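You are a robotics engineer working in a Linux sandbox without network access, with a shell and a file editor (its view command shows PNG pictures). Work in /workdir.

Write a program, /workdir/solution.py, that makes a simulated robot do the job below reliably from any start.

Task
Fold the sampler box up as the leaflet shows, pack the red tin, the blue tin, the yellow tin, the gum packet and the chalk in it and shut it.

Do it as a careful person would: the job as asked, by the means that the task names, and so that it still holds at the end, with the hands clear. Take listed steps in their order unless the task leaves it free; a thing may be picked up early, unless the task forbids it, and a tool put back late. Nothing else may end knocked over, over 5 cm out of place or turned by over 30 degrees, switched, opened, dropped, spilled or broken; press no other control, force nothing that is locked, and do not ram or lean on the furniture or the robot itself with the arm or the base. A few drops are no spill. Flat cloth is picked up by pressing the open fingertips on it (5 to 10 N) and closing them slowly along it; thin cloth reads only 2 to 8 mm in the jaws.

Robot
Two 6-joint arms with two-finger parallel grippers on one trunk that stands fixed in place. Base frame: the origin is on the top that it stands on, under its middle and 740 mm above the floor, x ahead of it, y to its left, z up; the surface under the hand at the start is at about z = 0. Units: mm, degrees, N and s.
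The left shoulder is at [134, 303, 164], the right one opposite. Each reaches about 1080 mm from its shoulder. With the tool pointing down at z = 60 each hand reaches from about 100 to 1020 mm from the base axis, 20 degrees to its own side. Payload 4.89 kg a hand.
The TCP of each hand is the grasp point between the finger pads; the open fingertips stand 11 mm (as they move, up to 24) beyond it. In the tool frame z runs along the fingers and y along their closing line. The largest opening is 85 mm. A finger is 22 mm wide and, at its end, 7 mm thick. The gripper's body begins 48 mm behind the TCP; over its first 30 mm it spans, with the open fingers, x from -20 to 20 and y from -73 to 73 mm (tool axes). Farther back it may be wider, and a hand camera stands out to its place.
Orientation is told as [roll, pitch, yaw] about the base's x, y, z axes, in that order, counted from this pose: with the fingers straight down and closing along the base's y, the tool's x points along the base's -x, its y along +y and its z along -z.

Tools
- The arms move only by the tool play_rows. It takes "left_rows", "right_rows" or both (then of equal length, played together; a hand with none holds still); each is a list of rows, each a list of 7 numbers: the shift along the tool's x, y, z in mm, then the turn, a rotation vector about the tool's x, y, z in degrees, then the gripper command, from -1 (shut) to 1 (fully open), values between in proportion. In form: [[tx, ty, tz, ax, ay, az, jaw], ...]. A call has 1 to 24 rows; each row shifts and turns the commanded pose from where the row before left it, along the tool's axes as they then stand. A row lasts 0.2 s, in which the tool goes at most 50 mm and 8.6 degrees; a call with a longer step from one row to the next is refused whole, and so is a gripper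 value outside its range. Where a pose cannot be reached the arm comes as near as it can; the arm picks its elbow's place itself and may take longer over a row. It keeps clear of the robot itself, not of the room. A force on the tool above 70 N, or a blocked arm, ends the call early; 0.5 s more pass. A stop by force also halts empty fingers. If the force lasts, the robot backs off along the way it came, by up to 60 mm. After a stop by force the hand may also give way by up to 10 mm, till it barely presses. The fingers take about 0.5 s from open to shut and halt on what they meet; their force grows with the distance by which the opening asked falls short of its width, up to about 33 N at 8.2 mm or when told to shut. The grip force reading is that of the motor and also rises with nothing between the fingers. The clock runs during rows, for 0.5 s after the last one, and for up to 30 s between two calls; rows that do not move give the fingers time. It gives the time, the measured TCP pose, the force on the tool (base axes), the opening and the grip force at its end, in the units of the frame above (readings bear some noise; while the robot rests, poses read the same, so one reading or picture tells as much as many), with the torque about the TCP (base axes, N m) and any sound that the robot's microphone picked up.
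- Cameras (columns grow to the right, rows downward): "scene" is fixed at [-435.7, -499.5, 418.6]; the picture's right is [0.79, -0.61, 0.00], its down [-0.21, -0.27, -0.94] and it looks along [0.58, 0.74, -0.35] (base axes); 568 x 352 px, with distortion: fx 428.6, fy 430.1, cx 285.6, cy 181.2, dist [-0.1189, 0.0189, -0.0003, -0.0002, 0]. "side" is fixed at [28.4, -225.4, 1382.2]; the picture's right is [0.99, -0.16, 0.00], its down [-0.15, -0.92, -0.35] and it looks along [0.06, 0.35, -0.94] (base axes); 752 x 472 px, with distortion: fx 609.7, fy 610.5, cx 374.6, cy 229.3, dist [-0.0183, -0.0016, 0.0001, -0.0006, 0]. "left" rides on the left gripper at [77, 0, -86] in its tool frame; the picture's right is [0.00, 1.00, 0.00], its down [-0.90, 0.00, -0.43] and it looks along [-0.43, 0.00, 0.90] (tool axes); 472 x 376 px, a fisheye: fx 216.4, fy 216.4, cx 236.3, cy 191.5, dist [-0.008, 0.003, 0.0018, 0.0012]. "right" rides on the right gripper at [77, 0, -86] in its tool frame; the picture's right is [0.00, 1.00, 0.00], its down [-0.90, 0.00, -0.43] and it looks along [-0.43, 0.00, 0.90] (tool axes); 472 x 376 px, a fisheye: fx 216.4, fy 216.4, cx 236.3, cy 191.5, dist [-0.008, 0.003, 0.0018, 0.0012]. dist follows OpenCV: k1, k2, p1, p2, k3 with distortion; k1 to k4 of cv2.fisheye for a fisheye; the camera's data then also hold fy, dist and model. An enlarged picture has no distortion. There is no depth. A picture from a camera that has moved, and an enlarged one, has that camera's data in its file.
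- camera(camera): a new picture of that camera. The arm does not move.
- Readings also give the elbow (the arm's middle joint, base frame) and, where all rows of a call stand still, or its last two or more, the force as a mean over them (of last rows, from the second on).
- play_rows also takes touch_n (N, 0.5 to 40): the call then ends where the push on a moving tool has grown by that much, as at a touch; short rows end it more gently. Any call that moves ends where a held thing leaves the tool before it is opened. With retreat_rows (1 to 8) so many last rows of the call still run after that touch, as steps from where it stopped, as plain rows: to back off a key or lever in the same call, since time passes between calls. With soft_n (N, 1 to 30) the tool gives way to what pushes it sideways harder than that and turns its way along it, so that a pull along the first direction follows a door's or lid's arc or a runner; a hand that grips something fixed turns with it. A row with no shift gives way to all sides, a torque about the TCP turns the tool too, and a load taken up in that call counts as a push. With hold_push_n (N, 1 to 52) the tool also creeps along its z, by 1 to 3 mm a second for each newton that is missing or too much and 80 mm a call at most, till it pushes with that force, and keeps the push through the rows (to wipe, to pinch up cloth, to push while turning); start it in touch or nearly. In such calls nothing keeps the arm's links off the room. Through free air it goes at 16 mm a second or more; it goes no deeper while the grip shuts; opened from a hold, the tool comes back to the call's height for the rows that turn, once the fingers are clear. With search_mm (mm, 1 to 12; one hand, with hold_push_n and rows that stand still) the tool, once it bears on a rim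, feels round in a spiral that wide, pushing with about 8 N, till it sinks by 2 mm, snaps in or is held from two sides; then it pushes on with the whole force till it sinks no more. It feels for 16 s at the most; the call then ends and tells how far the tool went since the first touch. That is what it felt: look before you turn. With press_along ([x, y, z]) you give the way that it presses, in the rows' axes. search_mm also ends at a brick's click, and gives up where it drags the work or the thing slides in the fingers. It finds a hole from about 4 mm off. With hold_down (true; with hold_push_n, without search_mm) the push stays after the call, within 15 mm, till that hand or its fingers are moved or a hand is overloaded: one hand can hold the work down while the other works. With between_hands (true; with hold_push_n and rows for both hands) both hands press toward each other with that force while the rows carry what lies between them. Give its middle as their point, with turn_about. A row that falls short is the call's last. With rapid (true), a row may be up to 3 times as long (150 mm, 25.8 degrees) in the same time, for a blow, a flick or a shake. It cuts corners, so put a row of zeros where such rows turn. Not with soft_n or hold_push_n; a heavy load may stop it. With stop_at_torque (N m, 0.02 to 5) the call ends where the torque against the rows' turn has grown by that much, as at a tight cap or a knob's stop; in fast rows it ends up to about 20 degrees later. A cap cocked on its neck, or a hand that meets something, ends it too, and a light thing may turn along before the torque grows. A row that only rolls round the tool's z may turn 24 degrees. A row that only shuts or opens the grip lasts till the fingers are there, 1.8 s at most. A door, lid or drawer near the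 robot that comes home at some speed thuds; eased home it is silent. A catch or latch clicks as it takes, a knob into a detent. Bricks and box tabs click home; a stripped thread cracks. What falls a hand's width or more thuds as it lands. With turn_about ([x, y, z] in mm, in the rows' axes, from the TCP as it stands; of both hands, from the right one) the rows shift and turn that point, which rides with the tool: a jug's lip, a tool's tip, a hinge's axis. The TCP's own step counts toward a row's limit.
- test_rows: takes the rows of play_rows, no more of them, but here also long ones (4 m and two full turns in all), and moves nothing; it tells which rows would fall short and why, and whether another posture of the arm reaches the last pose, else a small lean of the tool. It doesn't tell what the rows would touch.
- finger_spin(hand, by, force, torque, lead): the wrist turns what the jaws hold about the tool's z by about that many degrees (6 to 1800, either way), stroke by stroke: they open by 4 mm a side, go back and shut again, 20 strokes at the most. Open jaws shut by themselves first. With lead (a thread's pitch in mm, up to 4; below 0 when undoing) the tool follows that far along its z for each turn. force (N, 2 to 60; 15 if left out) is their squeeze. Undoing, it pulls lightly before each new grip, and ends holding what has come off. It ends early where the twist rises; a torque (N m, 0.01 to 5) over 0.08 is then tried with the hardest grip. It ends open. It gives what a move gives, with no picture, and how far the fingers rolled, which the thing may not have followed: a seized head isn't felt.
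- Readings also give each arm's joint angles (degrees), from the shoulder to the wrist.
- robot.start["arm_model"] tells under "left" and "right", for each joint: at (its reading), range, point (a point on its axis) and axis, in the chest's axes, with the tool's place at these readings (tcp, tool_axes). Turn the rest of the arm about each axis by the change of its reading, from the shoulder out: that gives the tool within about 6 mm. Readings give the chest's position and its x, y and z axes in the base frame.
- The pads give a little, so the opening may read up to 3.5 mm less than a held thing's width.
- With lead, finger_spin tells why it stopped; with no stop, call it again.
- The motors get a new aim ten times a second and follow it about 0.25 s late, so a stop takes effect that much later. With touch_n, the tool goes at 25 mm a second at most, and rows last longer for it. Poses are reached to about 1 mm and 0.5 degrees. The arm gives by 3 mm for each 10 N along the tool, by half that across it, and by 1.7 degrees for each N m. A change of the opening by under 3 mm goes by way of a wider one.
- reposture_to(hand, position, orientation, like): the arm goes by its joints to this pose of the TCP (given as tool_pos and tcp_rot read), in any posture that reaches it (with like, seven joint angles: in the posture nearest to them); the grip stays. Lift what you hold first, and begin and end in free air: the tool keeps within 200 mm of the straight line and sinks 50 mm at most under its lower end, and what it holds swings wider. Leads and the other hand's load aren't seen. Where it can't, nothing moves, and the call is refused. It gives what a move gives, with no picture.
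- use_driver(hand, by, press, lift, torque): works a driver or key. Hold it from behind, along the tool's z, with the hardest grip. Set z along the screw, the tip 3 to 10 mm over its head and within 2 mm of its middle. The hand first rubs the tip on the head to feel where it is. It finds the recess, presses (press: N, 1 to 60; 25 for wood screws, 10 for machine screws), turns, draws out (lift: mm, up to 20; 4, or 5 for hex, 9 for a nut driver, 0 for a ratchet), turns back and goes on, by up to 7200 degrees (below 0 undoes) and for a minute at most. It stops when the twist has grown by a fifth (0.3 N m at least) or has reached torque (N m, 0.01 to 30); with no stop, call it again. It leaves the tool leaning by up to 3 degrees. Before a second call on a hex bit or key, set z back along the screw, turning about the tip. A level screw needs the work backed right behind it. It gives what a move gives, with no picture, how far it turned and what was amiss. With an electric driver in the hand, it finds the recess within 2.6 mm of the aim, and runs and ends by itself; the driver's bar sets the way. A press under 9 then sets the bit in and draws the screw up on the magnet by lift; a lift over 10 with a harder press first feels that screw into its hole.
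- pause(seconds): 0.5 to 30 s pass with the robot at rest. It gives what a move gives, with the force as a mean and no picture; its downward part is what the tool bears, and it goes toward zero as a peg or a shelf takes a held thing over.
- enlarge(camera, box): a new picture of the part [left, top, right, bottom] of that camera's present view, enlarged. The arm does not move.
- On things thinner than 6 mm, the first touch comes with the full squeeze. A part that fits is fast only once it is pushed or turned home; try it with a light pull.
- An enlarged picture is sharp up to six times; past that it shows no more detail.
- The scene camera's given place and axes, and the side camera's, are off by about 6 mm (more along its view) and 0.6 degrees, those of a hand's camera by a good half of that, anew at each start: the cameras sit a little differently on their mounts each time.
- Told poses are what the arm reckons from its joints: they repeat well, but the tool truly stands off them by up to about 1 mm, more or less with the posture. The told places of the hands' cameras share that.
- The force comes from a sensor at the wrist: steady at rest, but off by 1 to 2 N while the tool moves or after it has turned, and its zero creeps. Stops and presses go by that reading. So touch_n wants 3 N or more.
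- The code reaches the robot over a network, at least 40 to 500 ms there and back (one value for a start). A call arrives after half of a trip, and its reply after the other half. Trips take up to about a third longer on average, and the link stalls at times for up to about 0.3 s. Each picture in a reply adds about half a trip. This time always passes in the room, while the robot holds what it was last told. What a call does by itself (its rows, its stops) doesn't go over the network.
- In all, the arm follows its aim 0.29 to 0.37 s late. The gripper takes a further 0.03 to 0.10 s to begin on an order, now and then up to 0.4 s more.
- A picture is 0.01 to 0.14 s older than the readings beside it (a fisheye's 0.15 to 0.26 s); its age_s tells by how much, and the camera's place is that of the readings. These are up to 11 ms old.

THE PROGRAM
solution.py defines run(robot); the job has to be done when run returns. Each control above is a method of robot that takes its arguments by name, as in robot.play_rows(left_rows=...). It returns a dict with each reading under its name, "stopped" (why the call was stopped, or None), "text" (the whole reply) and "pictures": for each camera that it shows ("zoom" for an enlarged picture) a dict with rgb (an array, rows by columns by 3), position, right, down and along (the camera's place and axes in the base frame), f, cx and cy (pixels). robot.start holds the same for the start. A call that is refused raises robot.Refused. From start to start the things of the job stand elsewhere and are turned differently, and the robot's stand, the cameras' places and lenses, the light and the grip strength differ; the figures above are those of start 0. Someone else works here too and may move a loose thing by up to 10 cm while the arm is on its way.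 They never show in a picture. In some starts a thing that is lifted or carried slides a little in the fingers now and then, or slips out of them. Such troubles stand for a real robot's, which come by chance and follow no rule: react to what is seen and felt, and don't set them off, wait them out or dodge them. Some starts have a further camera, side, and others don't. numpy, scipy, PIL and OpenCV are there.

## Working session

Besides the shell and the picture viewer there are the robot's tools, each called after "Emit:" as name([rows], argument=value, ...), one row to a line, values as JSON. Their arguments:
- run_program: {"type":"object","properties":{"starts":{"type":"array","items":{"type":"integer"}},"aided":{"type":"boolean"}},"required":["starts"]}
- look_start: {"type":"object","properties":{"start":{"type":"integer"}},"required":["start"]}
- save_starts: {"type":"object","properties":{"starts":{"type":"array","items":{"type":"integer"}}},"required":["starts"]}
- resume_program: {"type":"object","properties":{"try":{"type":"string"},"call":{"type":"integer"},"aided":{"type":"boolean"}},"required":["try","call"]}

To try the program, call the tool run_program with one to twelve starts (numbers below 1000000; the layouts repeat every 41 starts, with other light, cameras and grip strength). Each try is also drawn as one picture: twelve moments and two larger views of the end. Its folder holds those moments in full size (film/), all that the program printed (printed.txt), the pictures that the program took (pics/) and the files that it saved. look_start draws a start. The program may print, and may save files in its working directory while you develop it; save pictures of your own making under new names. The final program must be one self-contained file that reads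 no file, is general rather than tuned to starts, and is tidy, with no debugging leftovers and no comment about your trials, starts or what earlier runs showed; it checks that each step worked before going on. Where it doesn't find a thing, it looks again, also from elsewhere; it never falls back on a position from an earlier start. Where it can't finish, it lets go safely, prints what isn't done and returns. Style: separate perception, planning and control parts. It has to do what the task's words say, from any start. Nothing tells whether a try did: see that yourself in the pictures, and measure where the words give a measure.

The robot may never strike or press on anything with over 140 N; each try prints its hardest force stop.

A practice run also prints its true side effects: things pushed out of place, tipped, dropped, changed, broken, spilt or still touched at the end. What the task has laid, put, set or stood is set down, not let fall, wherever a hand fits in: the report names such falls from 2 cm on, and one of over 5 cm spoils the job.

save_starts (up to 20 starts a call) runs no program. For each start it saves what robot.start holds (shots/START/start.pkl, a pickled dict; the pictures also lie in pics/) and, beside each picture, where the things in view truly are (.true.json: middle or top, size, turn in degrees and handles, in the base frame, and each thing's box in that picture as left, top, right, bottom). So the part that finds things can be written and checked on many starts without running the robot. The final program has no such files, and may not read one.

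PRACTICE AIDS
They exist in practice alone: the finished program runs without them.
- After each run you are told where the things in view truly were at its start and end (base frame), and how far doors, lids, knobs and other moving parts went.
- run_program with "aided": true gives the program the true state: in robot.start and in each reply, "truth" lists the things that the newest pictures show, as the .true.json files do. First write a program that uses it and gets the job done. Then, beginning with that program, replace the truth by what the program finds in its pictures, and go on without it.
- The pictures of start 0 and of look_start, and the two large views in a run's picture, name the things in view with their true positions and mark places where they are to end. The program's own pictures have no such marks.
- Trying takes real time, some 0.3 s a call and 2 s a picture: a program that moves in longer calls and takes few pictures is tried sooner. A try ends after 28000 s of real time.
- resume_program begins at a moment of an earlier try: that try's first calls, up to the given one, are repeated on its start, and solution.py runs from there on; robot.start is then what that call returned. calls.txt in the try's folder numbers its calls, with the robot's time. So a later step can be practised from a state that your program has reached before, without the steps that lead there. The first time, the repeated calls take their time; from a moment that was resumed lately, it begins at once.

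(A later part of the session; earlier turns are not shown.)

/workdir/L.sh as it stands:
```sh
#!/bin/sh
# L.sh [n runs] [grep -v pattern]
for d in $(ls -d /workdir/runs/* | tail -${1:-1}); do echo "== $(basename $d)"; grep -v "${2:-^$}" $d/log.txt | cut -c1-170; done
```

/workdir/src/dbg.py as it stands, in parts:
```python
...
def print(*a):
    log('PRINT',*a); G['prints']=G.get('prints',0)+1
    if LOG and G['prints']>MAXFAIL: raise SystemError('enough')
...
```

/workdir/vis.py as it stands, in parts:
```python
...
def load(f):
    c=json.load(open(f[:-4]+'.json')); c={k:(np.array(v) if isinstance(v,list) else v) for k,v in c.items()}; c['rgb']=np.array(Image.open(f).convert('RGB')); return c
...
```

Emit:
run_program(starts=[1,3,7,8,24,37], aided=true)

```text
start 1: the program ran to its end; ended at 1648 s after 809 calls; force stops 0; side effects: none; picture: runs/040_start1/film.png
truly, at the start (base frame, mm): sampler box middle [95.0, 220.0, 2.0], turned -172.0 degrees; tin middle [295.0, 159.0, 18.0], turned 81.0 degrees; sampler box inside top [95.0, 218.0, 3.0], turned -172.0 degrees; tin middle [288.0, 228.0, 18.0], turned 96.0 degrees; tin middle [280.0, 298.0, 18.0], turned 111.0 degrees; gum packet middle [272.0, 375.0, 18.0], turned 96.0 degrees; chalk middle [263.0, 457.0, 18.0], turned 96.0 degrees; leaflet middle [489.0, 220.0, 133.0], turned -95.0 degrees; painting t-shirt middle [88.0, 674.0, 38.0], its own corners (two of the hem, then the upper outer ends) [[80.0, 754.0, 6.0], [91.0, 682.0, 5.0], [-10.0, 625.0, 5.0], [164.0, 729.0, 5.0]], the middle of its top edge [64.0, 586.0, 12.0], 20% lying open; basket middle [79.0, 678.0, 35.0], turned 180.0 degrees; tube socket middle [359.0, -230.0, 21.0], turned -90.0 degrees; sampler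 box left lid wing middle [219.0, 26.0, 2.0], turned to 0.0 degrees (shut 90.0, open 0.0); yoke middle [284.0, -222.0, 16.0], turned -90.0 degrees; sampler box left back ear middle [214.0, 130.0, 2.0], turned to 0.0 degrees (shut 90.0, open 0.0); empty paint tube middle [189.0, -198.0, 45.0], turned -90.0 degrees; sampler box lid flap middle [138.0, -79.0, 2.0], turned to 0.0 degrees (shut 90.0, open 0.0)
truly, at the end (base frame, mm): sampler box middle [108.0, 211.0, 2.0], turned 172.0 degrees; tin middle [63.0, 239.0, 12.0], turned 163.0 degrees; sampler box inside top [107.0, 209.0, 3.0], turned 172.0 degrees; tin middle [104.0, 233.0, 12.0], turned 178.0 degrees; tin middle [149.0, 227.0, 12.0], turned -167.0 degrees; gum packet middle [66.0, 176.0, 12.0], turned 172.0 degrees; sampler box lid middle [107.0, 206.0, 46.0], turned to 92.1 degrees (shut 90.0, open 0.0); sampler box left lid wing middle [184.0, 198.0, 27.0], turned to 87.8 degrees (shut 90.0, open 0.0); sampler box left side middle [188.0, 199.0, 26.0], turned to 89.5 degrees (shut 90.0, open 0.0); sampler box left back ear middle [151.0, 126.0, 26.0], turned to 90.0 degrees (shut 90.0, open 0.0); sampler box wall top middle [119.0, 289.0, 50.0], turned to 88.3 degrees (shut 90.0, open 0.0); sampler box back wall middle [96.0, 130.0, 26.0], turned to 90.5 degrees (shut 90.0, open 0.0); sampler box left front ear middle [171.0, 281.0, 26.0], turned to 89.6 degrees (shut 90.0, open 0.0); sampler box lid flap middle [117.0, 278.0, 23.0], turned to 97.9 degrees (shut 90.0, open 0.0); sampler box inner wall middle [118.0, 285.0, 26.0], turned to 90.8 degrees (shut 90.0, open 0.0); sampler box front wall middle [119.0, 292.0, 26.0], turned to 89.4 degrees (shut 90.0, open 0.0)
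truly, parts that move: sampler box left lid wing turns from 90 (shut) to 0 (open) degrees: 0 at the start, 0 to 99.3 on the way, 87.8 at the end; sampler box left back ear turns from 90 (shut) to 0 (open) degrees: 0 at the start, -13.6 to 147.3 on the way, 90 at the end; sampler box lid flap turns from 90 (shut) to 0 (open) degrees: 0 at the start, 0 to 165.9 on the way, 97.9 at the end; sampler box left side turns from 90 (shut) to 0 (open) degrees: 0 at the start, 0 to 141 on the way, 89.5 at the end; sampler box back wall turns from 90 (shut) to 0 (open) degrees: -0 at the start, -1.5 to 90.5 on the way, 90.5 at the end; sampler box lid turns from 90 (shut) to 0 (open) degrees: 0 at the start, -2.1 to 92.1 on the way, 92.1 at the end; sampler box left front ear turns from 90 (shut) to 0 (open) degrees: -0 at the start, -13.6 to 146.5 on the way, 89.6 at the end; sampler box right back ear turns from 90 (shut) to 0 (open) degrees: 0 at the start, -15.8 to 140.9 on the way, 86.9 at the end

start 3: the program ran to its end; ended at 1490 s after 805 calls; force stops 0; side effects: none; picture: runs/040_start3/film.png
truly, at the start (base frame, mm): sampler box middle [65.0, 239.0, 2.0], turned 145.0 degrees; tin middle [338.0, -76.0, 18.0], turned 75.0 degrees; sampler box inside top [64.0, 238.0, 3.0], turned 145.0 degrees; tin middle [338.0, -6.0, 18.0], turned 90.0 degrees; tin middle [339.0, 64.0, 18.0], turned 105.0 degrees; gum packet middle [339.0, 141.0, 18.0], turned 90.0 degrees; chalk middle [340.0, 224.0, 18.0], turned 90.0 degrees; order board middle [339.0, 74.0, 7.0], turned 90.0 degrees; leaflet middle [551.0, 263.0, 133.0], turned -95.0 degrees; sampler box inner wall middle [157.0, 371.0, 2.0], turned to 0.0 degrees (shut 90.0, open 0.0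); sampler box wall top middle [142.0, 349.0, 2.0], turned to -0.0 degrees (shut 90.0, open 0.0); sampler box left front ear middle [213.0, 267.0, 2.0], turned to -0.0 degrees (shut 90.0, open 0.0); painting t-shirt middle [88.0, 674.0, 38.0], its own corners (two of the hem, then the upper outer ends) [[80.0, 754.0, 6.0], [91.0, 682.0, 5.0], [-10.0, 625.0, 5.0], [164.0, 729.0, 5.0]], the middle of its top edge [64.0, 586.0, 12.0], 20% lying open; sampler box front wall middle [126.0, 326.0, 2.0], turned to -0.0 degrees (shut 90.0, open 0.0); tube socket middle [359.0, -230.0, 21.0], turned -90.0 degrees; basket middle [79.0, 678.0, 35.0], turned 180.0 degrees
truly, at the end (base frame, mm): sampler box middle [107.0, 212.0, 2.0], turned 172.0 degrees; tin middle [66.0, 241.0, 12.0], turned 157.0 degrees; sampler box inside top [106.0, 211.0, 3.0], turned 172.0 degrees; tin middle [109.0, 235.0, 12.0], turned 171.0 degrees; tin middle [151.0, 230.0, 12.0], turned -173.0 degrees; gum packet middle [71.0, 182.0, 12.0], turned 173.0 degrees; chalk middle [131.0, 173.0, 12.0], turned 172.0 degrees; sampler box lid middle [106.0, 208.0, 46.0], turned to 92.2 degrees (shut 90.0, open 0.0); sampler box left lid wing middle [183.0, 200.0, 27.0], turned to 87.8 degrees (shut 90.0, open 0.0); sampler box left side middle [188.0, 202.0, 26.0], turned to 89.5 degrees (shut 90.0, open 0.0); sampler box left back ear middle [151.0, 128.0, 26.0], turned to 90.0 degrees (shut 90.0, open 0.0); sampler box wall top middle [117.0, 290.0, 50.0], turned to 87.2 degrees (shut 90.0, open 0.0); sampler box back wall middle [96.0, 132.0, 26.0], turned to 90.5 degrees (shut 90.0, open 0.0); sampler box left front ear middle [169.0, 283.0, 26.0], turned to 89.6 degrees (shut 90.0, open 0.0); sampler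 box lid flap middle [115.0, 280.0, 23.0], turned to 98.5 degrees (shut 90.0, open 0.0); sampler box inner wall middle [116.0, 286.0, 26.0], turned to 91.9 degrees (shut 90.0, open 0.0)
truly, parts that move: sampler box inner wall turns from 90 (shut) to 0 (open) degrees: 0 at the start, 0 to 109.4 on the way, 91.9 at the end; sampler box wall top turns from 90 (shut) to 0 (open) degrees: -0 at the start, -0 to 91.3 on the way, 87.2 at the end; sampler box left front ear turns from 90 (shut) to 0 (open) degrees: -0 at the start, -13.8 to 145.3 on the way, 89.6 at the end; sampler box front wall turns from 90 (shut) to 0 (open) degrees: -0 at the start, -0 to 91.7 on the way, 89.4 at the end; sampler box right back ear turns from 90 (shut) to 0 (open) degrees: 0 at the start, -12.5 to 145.3 on the way, 90 at the end; sampler box right lid wing turns from 90 (shut) to 0 (open) degrees: 0 at the start, 0 to 97.9 on the way, 87.8 at the end; sampler box right side turns from 90 (shut) to 0 (open) degrees: 0 at the start, 0 to 140.6 on the way, 89.1 at the end; sampler box back wall turns from 90 (shut) to 0 (open) degrees: -0 at the start, -1.5 to 90.5 on the way, 90.5 at the end

start 7: the program ran to its end; ended at 1043 s after 537 calls; force stops 0; side effects: sampler inner is still touched; picture: runs/040_start7/film.png
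truly, at the start (base frame, mm): sampler box middle [146.0, 199.0, 2.0], turned 174.0 degrees; tin middle [359.0, 404.0, 18.0], turned -110.0 degrees; sampler box inside top [146.0, 197.0, 3.0], turned 174.0 degrees; tin middle [354.0, 334.0, 18.0], turned -95.0 degrees; tin middle [348.0, 264.0, 18.0], turned -80.0 degrees; gum packet middle [342.0, 187.0, 18.0], turned -95.0 degrees; chalk middle [335.0, 105.0, 18.0], turned -95.0 degrees; leaflet middle [601.0, 241.0, 133.0], turned -97.0 degrees; tube socket middle [409.0, -230.0, 21.0], turned -90.0 degrees; yoke middle [334.0, -222.0, 16.0], turned -90.0 degrees; sampler box left back ear middle [240.0, 83.0, 2.0], turned to 0.0 degrees (shut 90.0, open 0.0); sampler box left lid wing middle [219.0, -19.0, 2.0], turned to 0.0 degrees (shut 90.0, open 0.0); empty paint tube middle [239.0, -198.0, 45.0], turned -90.0 degrees; order board middle [347.0, 254.0, 7.0], turned -95.0 degrees; sampler box left side middle [251.0, 188.0, 2.0], turned to 0.0 degrees (shut 90.0, open 0.0); painting t-shirt middle [138.0, 674.0, 38.0], its own corners (two of the hem, then the upper outer ends) [[130.0, 754.0, 6.0], [141.0, 682.0, 5.0], [40.0, 625.0, 5.0], [214.0, 729.0, 5.0]], the middle of its top edge [114.0, 586.0, 12.0], 20% lying open
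truly, at the end (base frame, mm): sampler box middle [63.0, 185.0, 2.0], turned 84.0 degrees; tin middle [359.0, 404.0, 18.0], turned -110.0 degrees; sampler box inside top [61.0, 186.0, 3.0], turned 84.0 degrees; tin middle [354.0, 334.0, 18.0], turned -95.0 degrees; tin middle [348.0, 264.0, 18.0], turned -80.0 degrees; gum packet middle [342.0, 187.0, 18.0], turned -95.0 degrees; chalk middle [335.0, 105.0, 18.0], turned -95.0 degrees; sampler box inner wall middle [159.0, 176.0, 44.0], turned to 65.4 degrees (shut 90.0, open 0.0); sampler box right front ear middle [144.0, 230.0, 26.0], turned to 93.1 degrees (shut 90.0, open 0.0); sampler box front wall middle [163.0, 176.0, 16.0], turned to 36.5 degrees (shut 90.0, open 0.0); sampler box left front ear middle [132.0, 125.0, 26.0], turned to 96.0 degrees (shut 90.0, open 0.0); sampler box wall top middle [182.0, 174.0, 34.0], turned to 60.9 degrees (shut 90.0, open 0.0); sampler box right side middle [71.0, 267.0, 26.0], turned to 89.1 degrees (shut 90.0, open 0.0); sampler box left side middle [55.0, 103.0, 26.0], turned to 88.1 degrees (shut 90.0, open 0.0); sampler box right back ear middle [-13.0, 248.0, 26.0], turned to 83.4 degrees (shut 90.0, open 0.0); sampler box left back ear middle [-23.0, 138.0, 26.0], turned to 84.0 degrees (shut 90.0, open 0.0)
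truly, parts that move: sampler box left back ear turns from 90 (shut) to 0 (open) degrees: 0 at the start, -11.2 to 145.4 on the way, 84 at the end; sampler box left lid wing turns from 90 (shut) to 0 (open) degrees: 0 at the start, 0 to 0 on the way, 0 at the end; sampler box left side turns from 90 (shut) to 0 (open) degrees: 0 at the start, 0 to 139.9 on the way, 88.1 at the end; sampler box right side turns from 90 (shut) to 0 (open) degrees: 0 at the start, 0 to 142.3 on the way, 89.1 at the end; sampler box right back ear turns from 90 (shut) to 0 (open) degrees: 0 at the start, -17.1 to 144.4 on the way, 83.4 at the end; sampler box right front ear turns from 90 (shut) to 0 (open) degrees: -0 at the start, -17.2 to 143.4 on the way, 93.1 at the end; sampler box right lid wing turns from 90 (shut) to 0 (open) degrees: 0 at the start, 0 to 0.1 on the way, 0.1 at the end; sampler box back wall turns from 90 (shut) to 0 (open) degrees: -0 at the start, -1.8 to 0.3 on the way, -0 at the end

start 8: the program ran to its end; ended at 1186 s after 648 calls; force stops 0; side effects: sm blue is still touched; picture: runs/040_start8/film.png
truly, at the start (base frame, mm): sampler box middle [66.0, 191.0, 2.0], turned 169.0 degrees; tin middle [324.0, 572.0, 18.0], turned -112.0 degrees; sampler box inside top [65.0, 189.0, 3.0], turned 169.0 degrees; tin middle [315.0, 503.0, 18.0], turned -97.0 degrees; tin middle [306.0, 433.0, 18.0], turned -82.0 degrees; gum packet middle [296.0, 357.0, 18.0], turned -97.0 degrees; chalk middle [285.0, 275.0, 18.0], turned -97.0 degrees; leaflet middle [547.0, 239.0, 133.0], turned -99.0 degrees; painting t-shirt middle [88.0, 674.0, 38.0], its own corners (two of the hem, then the upper outer ends) [[80.0, 754.0, 6.0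], [91.0, 682.0, 5.0], [-10.0, 625.0, 5.0], [164.0, 729.0, 5.0]], the middle of its top edge [64.0, 586.0, 12.0], 20% lying open; sampler box left back ear middle [150.0, 68.0, 2.0], turned to 0.0 degrees (shut 90.0, open 0.0); basket middle [79.0, 678.0, 35.0], turned 180.0 degrees; tube socket middle [359.0, -230.0, 21.0], turned -90.0 degrees; sampler box left side middle [169.0, 171.0, 2.0], turned to 0.0 degrees (shut 90.0, open 0.0); yoke middle [284.0, -222.0, 16.0], turned -90.0 degrees; empty paint tube middle [189.0, -198.0, 45.0], turned -90.0 degrees; sampler box left lid wing middle [121.0, -33.0, 2.0], turned to 0.0 degrees (shut 90.0, open 0.0)
truly, at the end (base frame, mm): sampler box middle [111.0, 208.0, 2.0], turned 88.0 degrees; tin middle [131.0, 251.0, 12.0], turned -105.0 degrees; sampler box inside top [109.0, 208.0, 3.0], turned 88.0 degrees; tin middle [332.0, 505.0, 20.0], turned -88.0 degrees; tin middle [337.0, 432.0, 18.0], turned -73.0 degrees; gum packet middle [339.0, 355.0, 18.0], turned -88.0 degrees; chalk middle [342.0, 272.0, 18.0], turned -88.0 degrees; order board middle [338.0, 422.0, 7.0], turned -88.0 degrees; sampler box lid flap middle [-60.0, 215.0, 177.0], turned to 96.8 degrees (shut 90.0, open 0.0); sampler box lid middle [-42.0, 214.0, 103.0], turned to 16.3 degrees (shut 90.0, open 0.0); sampler box right front ear middle [191.0, 257.0, 26.0], turned to 89.6 degrees (shut 90.0, open 0.0); sampler box right lid wing middle [-26.0, 302.0, 112.0], turned to 52.6 degrees (shut 90.0, open 0.0); sampler box left lid wing middle [-34.0, 125.0, 112.0], turned to 51.5 degrees (shut 90.0, open 0.0); sampler box right side middle [114.0, 290.0, 26.0], turned to 89.1 degrees (shut 90.0, open 0.0); painting t-shirt middle [88.0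, 674.0, 38.0], its own corners (two of the hem, then the upper outer ends) [[80.0, 754.0, 6.0], [91.0, 682.0, 5.0], [-10.0, 625.0, 5.0], [164.0, 729.0, 5.0]], the middle of its top edge [64.0, 586.0, 12.0], 20% lying open; basket middle [79.0, 678.0, 35.0], turned 180.0 degrees
truly, parts that move: sampler box left back ear turns from 90 (shut) to 0 (open) degrees: 0 at the start, -13.4 to 144.3 on the way, 85.7 at the end; sampler box left side turns from 90 (shut) to 0 (open) degrees: 0 at the start, 0 to 141 on the way, 89.1 at the end; sampler box left lid wing turns from 90 (shut) to 0 (open) degrees: 0 at the start, 0 to 90.9 on the way, 51.5 at the end; sampler box left front ear turns from 90 (shut) to 0 (open) degrees: -0 at the start, -13.4 to 143 on the way, 89.6 at the end; sampler box front wall turns from 90 (shut) to 0 (open) degrees: -0 at the start, -0 to 91.9 on the way, 89.4 at the end; sampler box right side turns from 90 (shut) to 0 (open) degrees: 0 at the start, 0 to 142.4 on the way, 89.1 at the end; sampler box right front ear turns from 90 (shut) to 0 (open) degrees: -0 at the start, -17.6 to 145.8 on the way, 89.6 at the end; sampler box right back ear turns from 90 (shut) to 0 (open) degrees: 0 at the start, -17.5 to 144.4 on the way, 85.7 at the end

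start 24: the program ran to its end; ended at 1446 s after 855 calls; force stops 0; side effects: none; picture: runs/040_start24/film.png
truly, at the start (base frame, mm): sampler box middle [77.0, 257.0, 2.0], turned 168.0 degrees; tin middle [279.0, 143.0, 18.0], turned 75.0 degrees; sampler box inside top [77.0, 255.0, 3.0], turned 168.0 degrees; tin middle [279.0, 213.0, 18.0], turned 90.0 degrees; tin middle [279.0, 283.0, 18.0], turned 105.0 degrees; gum packet middle [279.0, 360.0, 18.0], turned 90.0 degrees; chalk middle [279.0, 443.0, 18.0], turned 90.0 degrees; leaflet middle [478.0, 290.0, 133.0], turned -83.0 degrees; painting t-shirt middle [88.0, 724.0, 38.0], its own corners (two of the hem, then the upper outer ends) [[80.0, 804.0, 6.0], [91.0, 732.0, 5.0], [-10.0, 675.0, 5.0], [164.0, 779.0, 5.0]], the middle of its top edge [64.0, 636.0, 12.0], 20% lying open; basket middle [79.0, 728.0, 35.0], turned 180.0 degrees; tube socket middle [359.0, -180.0, 21.0], turned -90.0 degrees; yoke middle [284.0, -172.0, 16.0], turned -90.0 degrees; empty paint tube middle [189.0, -148.0, 45.0], turned -90.0 degrees; sampler box left back ear middle [158.0, 132.0, 2.0], turned to 0.0 degrees (shut 90.0, open 0.0); order board middle [279.0, 293.0, 7.0], turned 90.0 degrees; sampler box left lid wing middle [125.0, 32.0, 2.0], turned to 0.0 degrees (shut 90.0, open 0.0)
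truly, at the end (base frame, mm): sampler box middle [105.0, 209.0, 2.0], turned 172.0 degrees; tin middle [63.0, 237.0, 12.0], turned 158.0 degrees; sampler box inside top [105.0, 207.0, 3.0], turned 172.0 degrees; tin middle [105.0, 231.0, 12.0], turned 172.0 degrees; tin middle [151.0, 224.0, 12.0], turned -173.0 degrees; gum packet middle [66.0, 175.0, 12.0], turned 172.0 degrees; chalk middle [129.0, 166.0, 12.0], turned 172.0 degrees; sampler box lid middle [104.0, 204.0, 46.0], turned to 92.2 degrees (shut 90.0, open 0.0); sampler box left lid wing middle [182.0, 196.0, 27.0], turned to 87.8 degrees (shut 90.0, open 0.0); sampler box left side middle [186.0, 197.0, 26.0], turned to 89.5 degrees (shut 90.0, open 0.0); sampler box left back ear middle [148.0, 124.0, 26.0], turned to 90.0 degrees (shut 90.0, open 0.0); sampler box wall top middle [116.0, 287.0, 50.0], turned to 84.5 degrees (shut 90.0, open 0.0); sampler box back wall middle [94.0, 128.0, 26.0], turned to 90.5 degrees (shut 90.0, open 0.0); sampler box left front ear middle [168.0, 279.0, 26.0], turned to 89.6 degrees (shut 90.0, open 0.0); sampler box inner wall middle [116.0, 283.0, 27.0], turned to 94.6 degrees (shut 90.0, open 0.0); sampler box lid flap middle [115.0, 276.0, 23.0], turned to 98.3 degrees (shut 90.0, open 0.0)
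truly, parts that move: sampler box left back ear turns from 90 (shut) to 0 (open) degrees: 0 at the start, -16.2 to 145.9 on the way, 90 at the end; sampler box left lid wing turns from 90 (shut) to 0 (open) degrees: 0 at the start, 0 to 100.5 on the way, 87.8 at the end; sampler box back wall turns from 90 (shut) to 0 (open) degrees: -0 at the start, -1.6 to 90.5 on the way, 90.5 at the end; sampler box lid turns from 90 (shut) to 0 (open) degrees: 0 at the start, -2.5 to 92.2 on the way, 92.2 at the end; sampler box left side turns from 90 (shut) to 0 (open) degrees: 0 at the start, 0 to 142 on the way, 89.5 at the end; sampler box right back ear turns from 90 (shut) to 0 (open) degrees: 0 at the start, -18.2 to 143.4 on the way, 90 at the end; sampler box lid flap turns from 90 (shut) to 0 (open) degrees: 0 at the start, -0.3 to 167.2 on the way, 98.3 at the end; sampler box right side turns from 90 (shut) to 0 (open) degrees: 0 at the start, 0 to 142.7 on the way, 88.9 at the end

start 37: the program ran to its end; ended at 571 s after 313 calls; force stops 0; side effects: sm board was pushed out of place; picture: runs/040_start37/film.png
truly, at the start (base frame, mm): sampler box middle [19.0, 185.0, 2.0], turned -174.0 degrees; tin middle [280.0, 235.0, 18.0], turned -115.0 degrees; sampler box inside top [19.0, 183.0, 3.0], turned -174.0 degrees; tin middle [268.0, 166.0, 18.0], turned -100.0 degrees; tin middle [256.0, 98.0, 18.0], turned -85.0 degrees; gum packet middle [243.0, 22.0, 18.0], turned -100.0 degrees; chalk middle [229.0, -60.0, 18.0], turned -100.0 degrees; leaflet middle [489.0, 269.0, 133.0], turned -101.0 degrees; order board middle [255.0, 88.0, 7.0], turned -100.0 degrees; tube socket middle [309.0, -230.0, 21.0], turned -90.0 degrees
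truly, at the end (base frame, mm): sampler box middle [9.0, 190.0, 2.0], turned 86.0 degrees; tin middle [386.0, 249.0, 18.0], turned -115.0 degrees; sampler box inside top [7.0, 190.0, 3.0], turned 86.0 degrees; tin middle [373.0, 180.0, 18.0], turned -100.0 degrees; tin middle [360.0, 111.0, 18.0], turned -85.0 degrees; gum packet middle [346.0, 36.0, 18.0], turned -100.0 degrees; chalk middle [332.0, -45.0, 18.0], turned -100.0 degrees; sampler box right back ear middle [-89.0, 282.0, 26.0], turned to -0.8 degrees (shut 90.0, open 0.0); sampler box left front ear middle [85.0, 126.0, 31.0], turned to 85.8 degrees (shut 90.0, open 0.0); sampler box inner wall middle [169.0, 178.0, 2.0], turned to -0.0 degrees (shut 90.0, open 0.0); sampler box wall top middle [142.0, 180.0, 2.0], turned to -0.0 degrees (shut 90.0, open 0.0); sampler box back wall middle [-97.0, 199.0, 2.0], turned to 0.4 degrees (shut 90.0, open 0.0); sampler box left back ear middle [-103.0, 113.0, 25.0], turned to 0.6 degrees (shut 90.0, open 0.0); sampler box front wall middle [114.0, 182.0, 2.0], turned to 0.6 degrees (shut 90.0, open 0.0); sampler box lid middle [-197.0, 206.0, 1.0], turned to -1.1 degrees (shut 90.0, open 0.0); sampler box right lid wing middle [-192.0, 302.0, 1.0], turned to 0.2 degrees (shut 90.0, open 0.0)
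truly, parts that move: sampler box right side turns from 90 (shut) to 0 (open) degrees: 0 at the start, 0 to 139.7 on the way, 84.6 at the end; sampler box right front ear turns from 90 (shut) to 0 (open) degrees: -0 at the start, -88.3 to 0.2 on the way, -67.1 at the end; sampler box right back ear turns from 90 (shut) to 0 (open) degrees: 0 at the start, -10.9 to 0.3 on the way, -0.8 at the end; sampler box front wall turns from 90 (shut) to 0 (open) degrees: -0 at the start, -0 to 0.7 on the way, 0.6 at the end; sampler box back wall turns from 90 (shut) to 0 (open) degrees: -0 at the start, -1.8 to 0.6 on the way, 0.4 at the end; sampler box wall top turns from 90 (shut) to 0 (open) degrees: -0 at the start, -0 to -0 on the way, -0 at the end; sampler box inner wall turns from 90 (shut) to 0 (open) degrees: 0 at the start, 0 to 0 on the way, -0 at the end; sampler box left side turns from 90 (shut) to 0 (open) degrees: 0 at the start, -0.1 to 138.6 on the way, 78.3 at the end
```

```bash
cd /workdir && cp clean.py v040.py && ./L.sh 6 'left the tool\| S \|STEP' | cut -c1-130
```

```text
== 040_start1
38 BLANK [ 95.1 219.5   8.1]  | err [-1.2  0.3  0.3]  edge -98.0 [-0.9  1.8  3.3 -0.2  0.2  0. ] [-1.  -1.5  1.5  0.2 -0.1  0.3]
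167    press l 2 went 2.1 F [ 0.1 -0.1 -0.1] False
186    room right 13
365 PRINT Trying again: the inner wall has not caught
399   !! None click, click [array([-2.5, -4.6, 31.3])]
577    room left 14
642   !! stopped in row 18 (right hand): the force on the tool changed by as much as was asked; the commanded pose now lies on the
671   !! stopped in row 18 (right hand): the force on the tool changed by as much as was asked; the commanded pose now lies on the
705    room right 14
801    press r 14 went 12.5 F [-0.9 -0.8  6.1] False
809 PRINT The box is folded, packed and shut.
809 END t=1646 real 2010
== 040_start24
38 BLANK [ 77.2 256.8 -12.2]  | err [ 0.1 -0.7  0.1]  edge -100.0 [ 2.2  5.   5.3 -0.  -0.1  0.2] [-1.1  1.7  1.9  0.5 -0.2  0.1]
166    press l 2 went 2.1 F [ 0.1 -0.4  0.1] False
184    room right 13
360 PRINT Trying again: the inner wall has not caught
370   !! None thud [array([ 0.9, -0.2, -0.2])]
373   GLANCE says moved 117
373 PRINT Trying again: the box has been moved
424   !! None click, click [array([-1.5, -6.6, 35.8])]
610    room left 14
669   thing blue tin [278.4 208.6   9. ] err [-0.6 -4.4  0.   0. ]
694   thing yellow tin [279.2 278.8   9. ] err [ 0.2 -4.2  0.  -0. ]
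847    press r 14 went 13.1 F [ 0.6 -1.3  6.9] False
855 PRINT The box is folded, packed and shut.
855 END t=1446 real 1852
== 040_start3
37 BLANK [ 65.3 239.3 -34.9]  | err [-0.1 -0.4 -0.3]  edge -102.0 [ 1.7 -0.4  3.6 -0.4 -0.1 -0.3] [ 1.4 -0.6 -7.  -0.  -0.3 -0.3]
149    press l 2 went 2.1 F [ 0.1 -0.3  0.4] False
166    room right 17
339 PRINT Trying again: the inner wall has not caught
371   !! None click, click [array([-1.5, -7. , 40.1])]
520    room left 14
619   !! stopped in row 18 (right hand): the force on the tool changed by as much as was asked; the commanded pose now lies on the
641 PRINT Trying again: the gum packet is not in the jaws
691   !! stopped in row 17 (right hand): the force on the tool changed by as much as was asked; the commanded pose now lies on the
693   !! stopped in row 17 (right hand): the force on the tool changed by as much as was asked; the commanded pose now lies on the
693 PRINT Trying again: the chalk did not go down into its place
718   !! stopped in row 18 (right hand): the force on the tool changed by as much as was asked; the commanded pose now lies on the
797    press r 14 went 12.1 F [-1.  -1.9  5.9] False
805 PRINT The box is folded, packed and shut.
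805 END t=1489 real 1760
== 040_start37
38 BLANK [-85.5 144.5  22. ]  | err [ 0.6 -1.5  0.1]  edge -150.0 [ 1.9  1.9 -1.3 -0.1  0.2 -0.1] [-2.7 -2.7  0.7  0.2  0.2 -0.2]
41   thing red tin [ 68.5 231.5   9. ] err [ 6.5 -7.5  0.   0. ]
216    room right 6
298    room right 6
298 PRINT Trying again: there is no free way for the hands
303    room right 6
303 PRINT Trying again: there is no free way for the hands
308    room right 6
308 PRINT Trying again: there is no free way for the hands
313 PRINT Gave up: it has not worked in several tries. Not done: fold up the sides and their ears; lock the front wall; crease the
313 END t=570 real 711
== 040_start7
38 BLANK [145.8 198.6  -6.1]  | err [ 0.2 -0.1  0.3]  edge -50.0 [-1.7 -3.   9.   0.  -0.4 -0. ] [ 0.3  2.2  9.6  0.1 -0.   0.3]
169    press l 2 went 2.1 F [ 0.4 -0.8 -0.3] False
364 PRINT Trying again: the inner wall has not caught
413   !! stopped in row 7 (right hand): the force on the tool changed by as much as was asked; the commanded pose now lies on the 
413 PRINT Trying again: a move was stopped: stopped in row 7 (right hand): the force on the tool changed by as much as was asked; 
476    press r 30 went 26.3 F [-0.2 -0.2  0.6] False
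488   GLANCE says moved 34
488 PRINT Trying again: the box has been moved
537   !! stopped in row 7 (right hand): the force on the tool changed by as much as was asked; the commanded pose now lies on the 
537 PRINT Trying again: a move was stopped: stopped in row 7 (right hand): the force on the tool changed by as much as was asked; 
537 END t=1043 real 1310
== 040_start8
38 BLANK [ 65.5 190.6 -10.4]  | err [-0.5 -0.1 -0.2]  edge -96.0 [-3.3 -0.6  2.7 -0.1 -0.3  0.2] [-0.5 -3.2  4.1  0.1 -0.4 -0.6]
44   thing blue tin [314.3 495.5   9. ] err [-0.7 -7.5  0.   0. ]
44   thing yellow tin [305.7 428.2   9. ] err [-0.3 -4.8  0.  -0. ]
150    press l 2 went 2.1 F [-0.8  0.   0.3] False
168    room right 17
349   !! None click, click [array([-0.5, -2.9,  8.7])]
489    room left 14
549   thing blue tin [334.1 495.1   9. ] err [-0.9 -5.9  0.  -0. ]
553   thing blue tin [334.  495.8   9. ] err [-1.  -5.2  0.  -0. ]
560   !! stopped in row 16 (right hand): the force on the tool changed by as much as was asked; the commanded pose now lies on the
562 PRINT Trying again: the blue tin did not go down into its place
573   thing blue tin [333.  494.6   9. ] err [-1.  -8.4  0.  -0. ]
577   thing blue tin [333.5 496.2   9. ] err [-0.5 -6.8  0.  -0. ]
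584   !! stopped in row 16 (right hand): the force on the tool changed by as much as was asked; the commanded pose now lies on the
586   !! stopped in row 18 (right hand): the force on the tool changed by as much as was asked; the commanded pose now lies on the
586 PRINT Trying again: the blue tin did not go down into its place
597   thing blue tin [334.2 495.5   9. ] err [-0.8 -7.5  0.  -0. ]
601   thing blue tin [335.  496.2   9. ] err [-0.  -6.8  0.  -0. ]
611   !! stopped in row 16 (right hand): the force on the tool changed by as much as was asked; the commanded pose now lies on the
613   !! stopped in row 18 (right hand): the force on the tool changed by as much as was asked; the commanded pose now lies on the
613 PRINT Trying again: the blue tin did not go down into its place
624   thing blue tin [333.2 495.2   9. ] err [-0.8 -8.8  0.  -0. ]
632   thing blue tin [333.3 497.8   9. ] err [-0.7 -6.2  0.  -0. ]
636   thing blue tin [333.2 497.    9. ] err [-0.8 -7.   0.  -0. ]
646   !! stopped in row 16 (right hand): the force on the tool changed by as much as was asked; the commanded pose now lies on the
648 PRINT Trying again: the blue tin did not go down into its place
648 END t=1186 real 1604
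```

View /workdir/runs/040_start1/film.png

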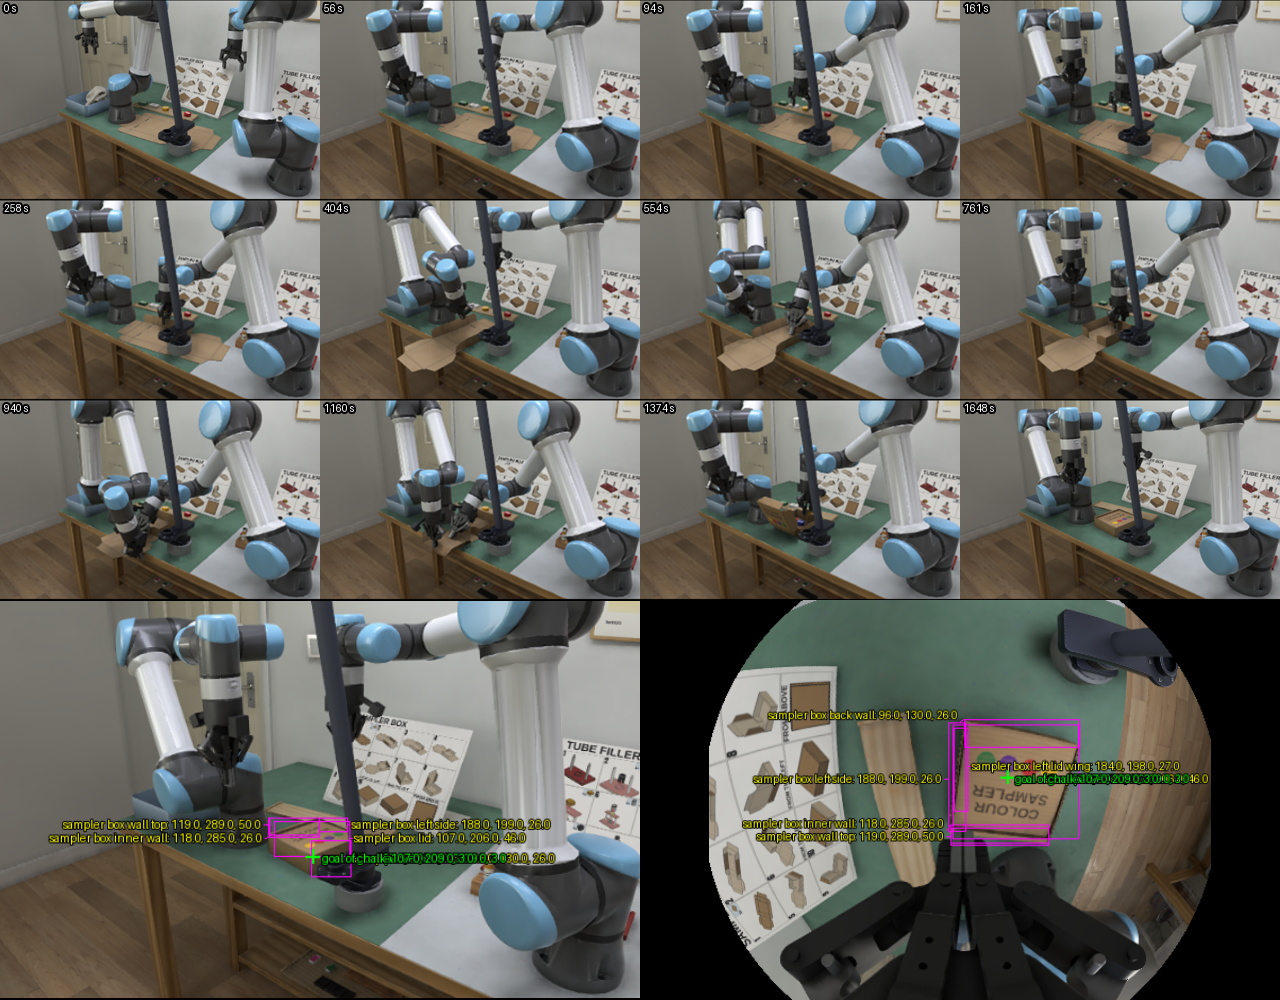

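View /workdir/runs/040_start37/film.png

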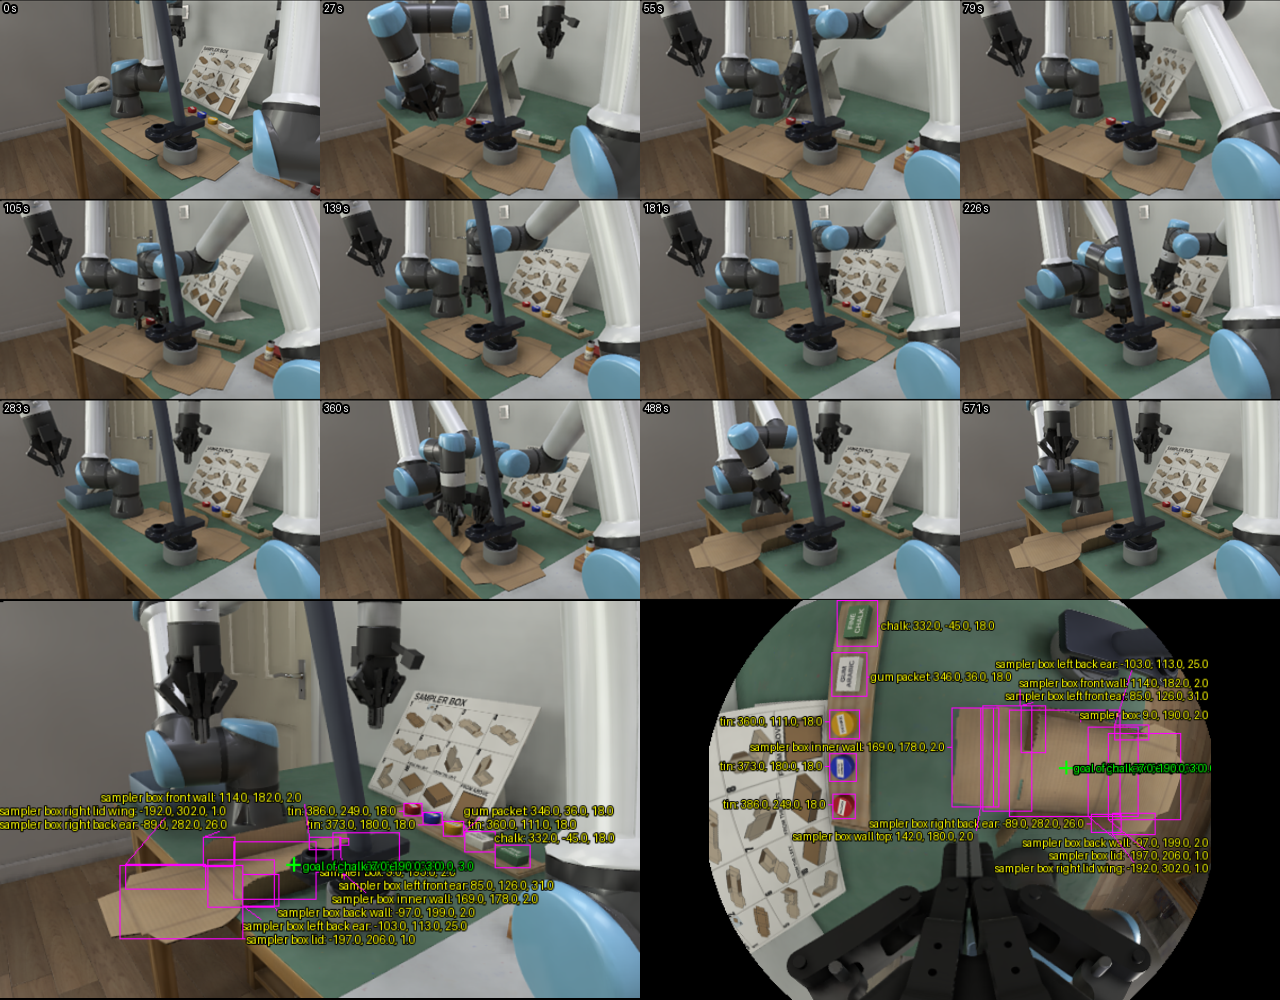

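```bash
cd /workdir && cat runs/040_start37/log.txt | cut -c1-150 | head -30; head -12 runs/040_start37/calls.txt | cut -c1-200; python3 -c "
import pickle
s=pickle.load(open('shots/37/start.pkl','rb'))
print({k:v for k,v in s.items() if 'pos' in k or 'joint' in k or 'rot' in k or 'chest' in k})"
```

```text
0 STEP find the blank t=0
38 BLANK [-85.5 144.5  22. ]  | err [ 0.6 -1.5  0.1]  edge -150.0 [ 1.9  1.9 -1.3 -0.1  0.2 -0.1] [-2.7 -2.7  0.7  0.2  0.2 -0.2]
38 STEP find the things t=67
41   thing red tin [ 68.5 231.5   9. ] err [ 6.5 -7.5  0.   0. ]
50 STEP fold up the sides and their ears t=88
74 S [ 21.8 186.2   9.1]  | err [ 0.3 -1.4  0.2]  3s
92   !! stopped in row 4 (right hand): the held thing left the tool; the commanded pose is now the measured one None [array([1. , 0.8, 2.3])]
99 S [141.3 205.7   4.4]  | err [ 0.2 -2.1  0.1]  3s
122 S [122.9 216.5   5. ]  | err [ 0.2 -2.2  0.2]  1s
159 S [122.4 215.2   5.1] s+=81 | err [-0.1 -1.7  0.1]  3s
179 S [ 10.5 180.3  -7.9]  | err [ 0.5 -1.2  0.3]  1s
216 S [ 12.3 181.3  -7.5] s-=82 | err [ 0.3 -1.4  0.1]  3s
216    room right 6
238 S [  9.  191.1 -94.8]  | err [ 1.  -1.9  0.1]  1s
268 S [  9.1 190.8 -94.5] e++=86 | err [ 0.9 -1.9 -0.2]  3s
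298 S [  9.  190.3 -94.4] e-+=-68 s-=85 | err [ 0.6 -2.  -0.1]  5s
298    room right 6
298 PRINT Trying again: there is no free way for the hands
303 S [  9.  190.3 -94.4]  | err [ 0.9 -2.2 -0.1]  5s
303    room right 6
303 PRINT Trying again: there is no free way for the hands
308 S [  9.  190.3 -94.4]  | err [ 0.9 -2.  -0.2]  4s
308    room right 6
308 PRINT Trying again: there is no free way for the hands
313 S [  9.  190.3 -94.4]  | err [ 0.9 -2.1 -0.2]  4s
313 PRINT Gave up: it has not worked in several tries. Not done: fold up the sides and their ears; lock the front wall; crease the lid; pack the red t
313 END t=570 real 711
1 5.6 s play_rows
2 6.9 s play_rows
3 10.1 s play_rows
4 11.4 s pause
5 11.7 s camera
6 12.1 s camera
7 21.1 s play_rows
8 22.9 s play_rows
9 24.2 s pause
10 24.5 s camera
11 26.9 s play_rows
12 28.0 s play_rows
{'left_tool_pos': [448.5, 555.8, 271.4], 'left_tcp_rot': [0.0, -0.1, 0.0], 'left_joint angles': [-38.3, -13.3, 0.0, 112.7, 99.5, 90.0, -38.2], 'right_tool_pos': [561.4, 8.5, 248.5], 'right_tcp_rot': [0.0, -0.1, 0.0], 'right_joint angles': [28.8, 22.0, 0.0, 77.9, 100.1, 90.0, 28.8], 'chest position': [-0.1, -0.1, 164.0], 'chest axes': [[1.0, 0.0, 0.0], [0.0, 1.0, 0.0], [0.0, 0.0, 1.0]]}
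```

View /workdir/runs/040_start8/film.png

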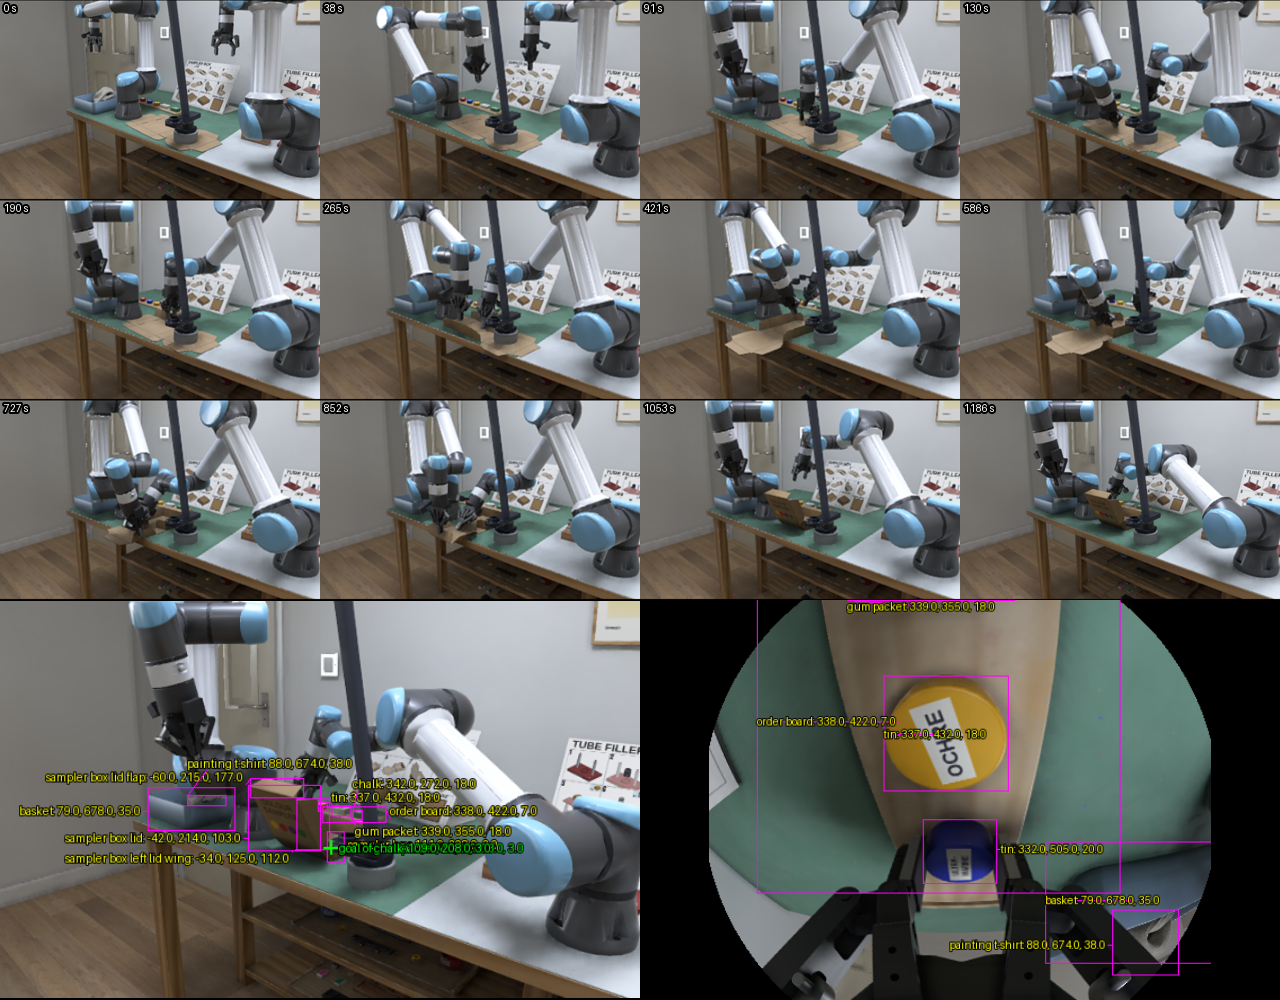

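```bash
cd /workdir && for n in 1 3 24 7 8; do echo == $n; sed -n '/STEP lock/,/STEP crease/p' runs/040_start$n/log.txt | cut -c1-150 | grep -v STEP; done
```

```text
== 1
365 PRINT Trying again: the inner wall has not caught
373 S [ 10.  189.2 -96.1] e-+=90 e++=90 front=90 top=75 inner=103 | err [-0.5  1.6  0.2] top:16 inner:-15 4s
399   !! None click, click [array([-2.5, -4.6, 31.3])]
421 S [ 10.  189.8 -95.8] s+=88 s-=88 top=91 inner=88 | err [-0.4  1.1  0.3]  5s
== 3
339 PRINT Trying again: the inner wall has not caught
347 S [ 12.1 189.3 -95.6] inner=108 top=71 e++=90 front=90 | err [-0.1 -0.   0.1] top:20 inner:-19 4s
371   !! None click, click [array([-1.5, -7. , 40.1])]
393 S [ 12.7 190.1 -95.3] inner=89 top=90 s+=88 s-=88 | err [-0.4  0.2 -0.1]  4s
== 24
360 PRINT Trying again: the inner wall has not caught
368 S [102.3 173.3 -89.9] s+=88 s-=88 e++=90 front=90 top=70 inner=108 | err [-111.1  -28.7    0.1] top:21 inner:-19 s+:3 10s
370   !! None thud [array([ 0.9, -0.2, -0.2])]
373   GLANCE says moved 117
373 PRINT Trying again: the box has been moved
378 S [104.4 173.6 -89.7]  | err [0.7 0.1 0.2] top:19 inner:-18 4s
398 S [ 10.9 187.  -96.2] top=74 inner=105 | err [ 0.4 -0.2  0.1] top:17 inner:-16 e+-:4 1s
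424   !! None click, click [array([-1.5, -6.6, 35.8])]
446 S [ 12.  187.  -96.2] top=88 inner=92 | err [ 0.  -0.5  0.2] top:3 e+-:4 4s
== 7
364 PRINT Trying again: the inner wall has not caught
372 S [ 98.2 188.7 -94.6] front=52 top=54 inner=55 | err [0.7 0.3 0.1] front:5 top:-35 inner:-34 e++:4 e-+:6 10s
390 S [ 50.1 191.8 -94. ] front=48 | err [1.1 0.2 0.1] front:5 top:-37 inner:-34 e++:4 e+-:4 e-+:6 1s
413   !! stopped in row 7 (right hand): the force on the tool changed by as much as was asked; the commanded pose now lies on the row's line, as far a
413 PRINT Trying again: a move was stopped: stopped in row 7 (right hand): the force on the tool changed by as much as was asked; the commanded pose n
421 S [ 70.8 190.3 -94.2] front=42 | err [0.4 0.7 0.1] inner:5 e++:4 e-+:6 10s
441 S [ 47.8 187.3 -96. ]  | err [0.  0.4 0.2] inner:4 e++:4 e+-:4 e-+:6 1s
476    press r 30 went 26.3 F [-0.2 -0.2  0.6] False
483 S [ 88.9 183.  -95.8]  | err [-31.2   5.7   1.4] front:-34 top:-5 inner:4 s+:-4 e++:4 s-:5 e-+:6 4s
488   GLANCE says moved 34
488 PRINT Trying again: the box has been moved
493 S [ 88.9 183.  -95.8]  | err [-13.3   4.2   0.8] front:-33 top:-5 inner:4 s+:-5 e++:4 s-:5 e-+:6 3s
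513 S [ 60.7 185.8 -95.9]  | err [-14.6   5.3   0.4] front:-31 top:-6 e++:4 e+-:4 e-+:6 1s
537   !! stopped in row 7 (right hand): the force on the tool changed by as much as was asked; the commanded pose now lies on the row's line, as far a
537 PRINT Trying again: a move was stopped: stopped in row 7 (right hand): the force on the tool changed by as much as was asked; the commanded pose n
537 END t=1043 real 1310
== 8
349   !! None click, click [array([-0.5, -2.9,  8.7])]
360 S [ 10.  189.  -96.2] e++=90 e-+=90 front=89 top=90 inner=89 | err [-0.9 -0.7 -0.1]  4s
```

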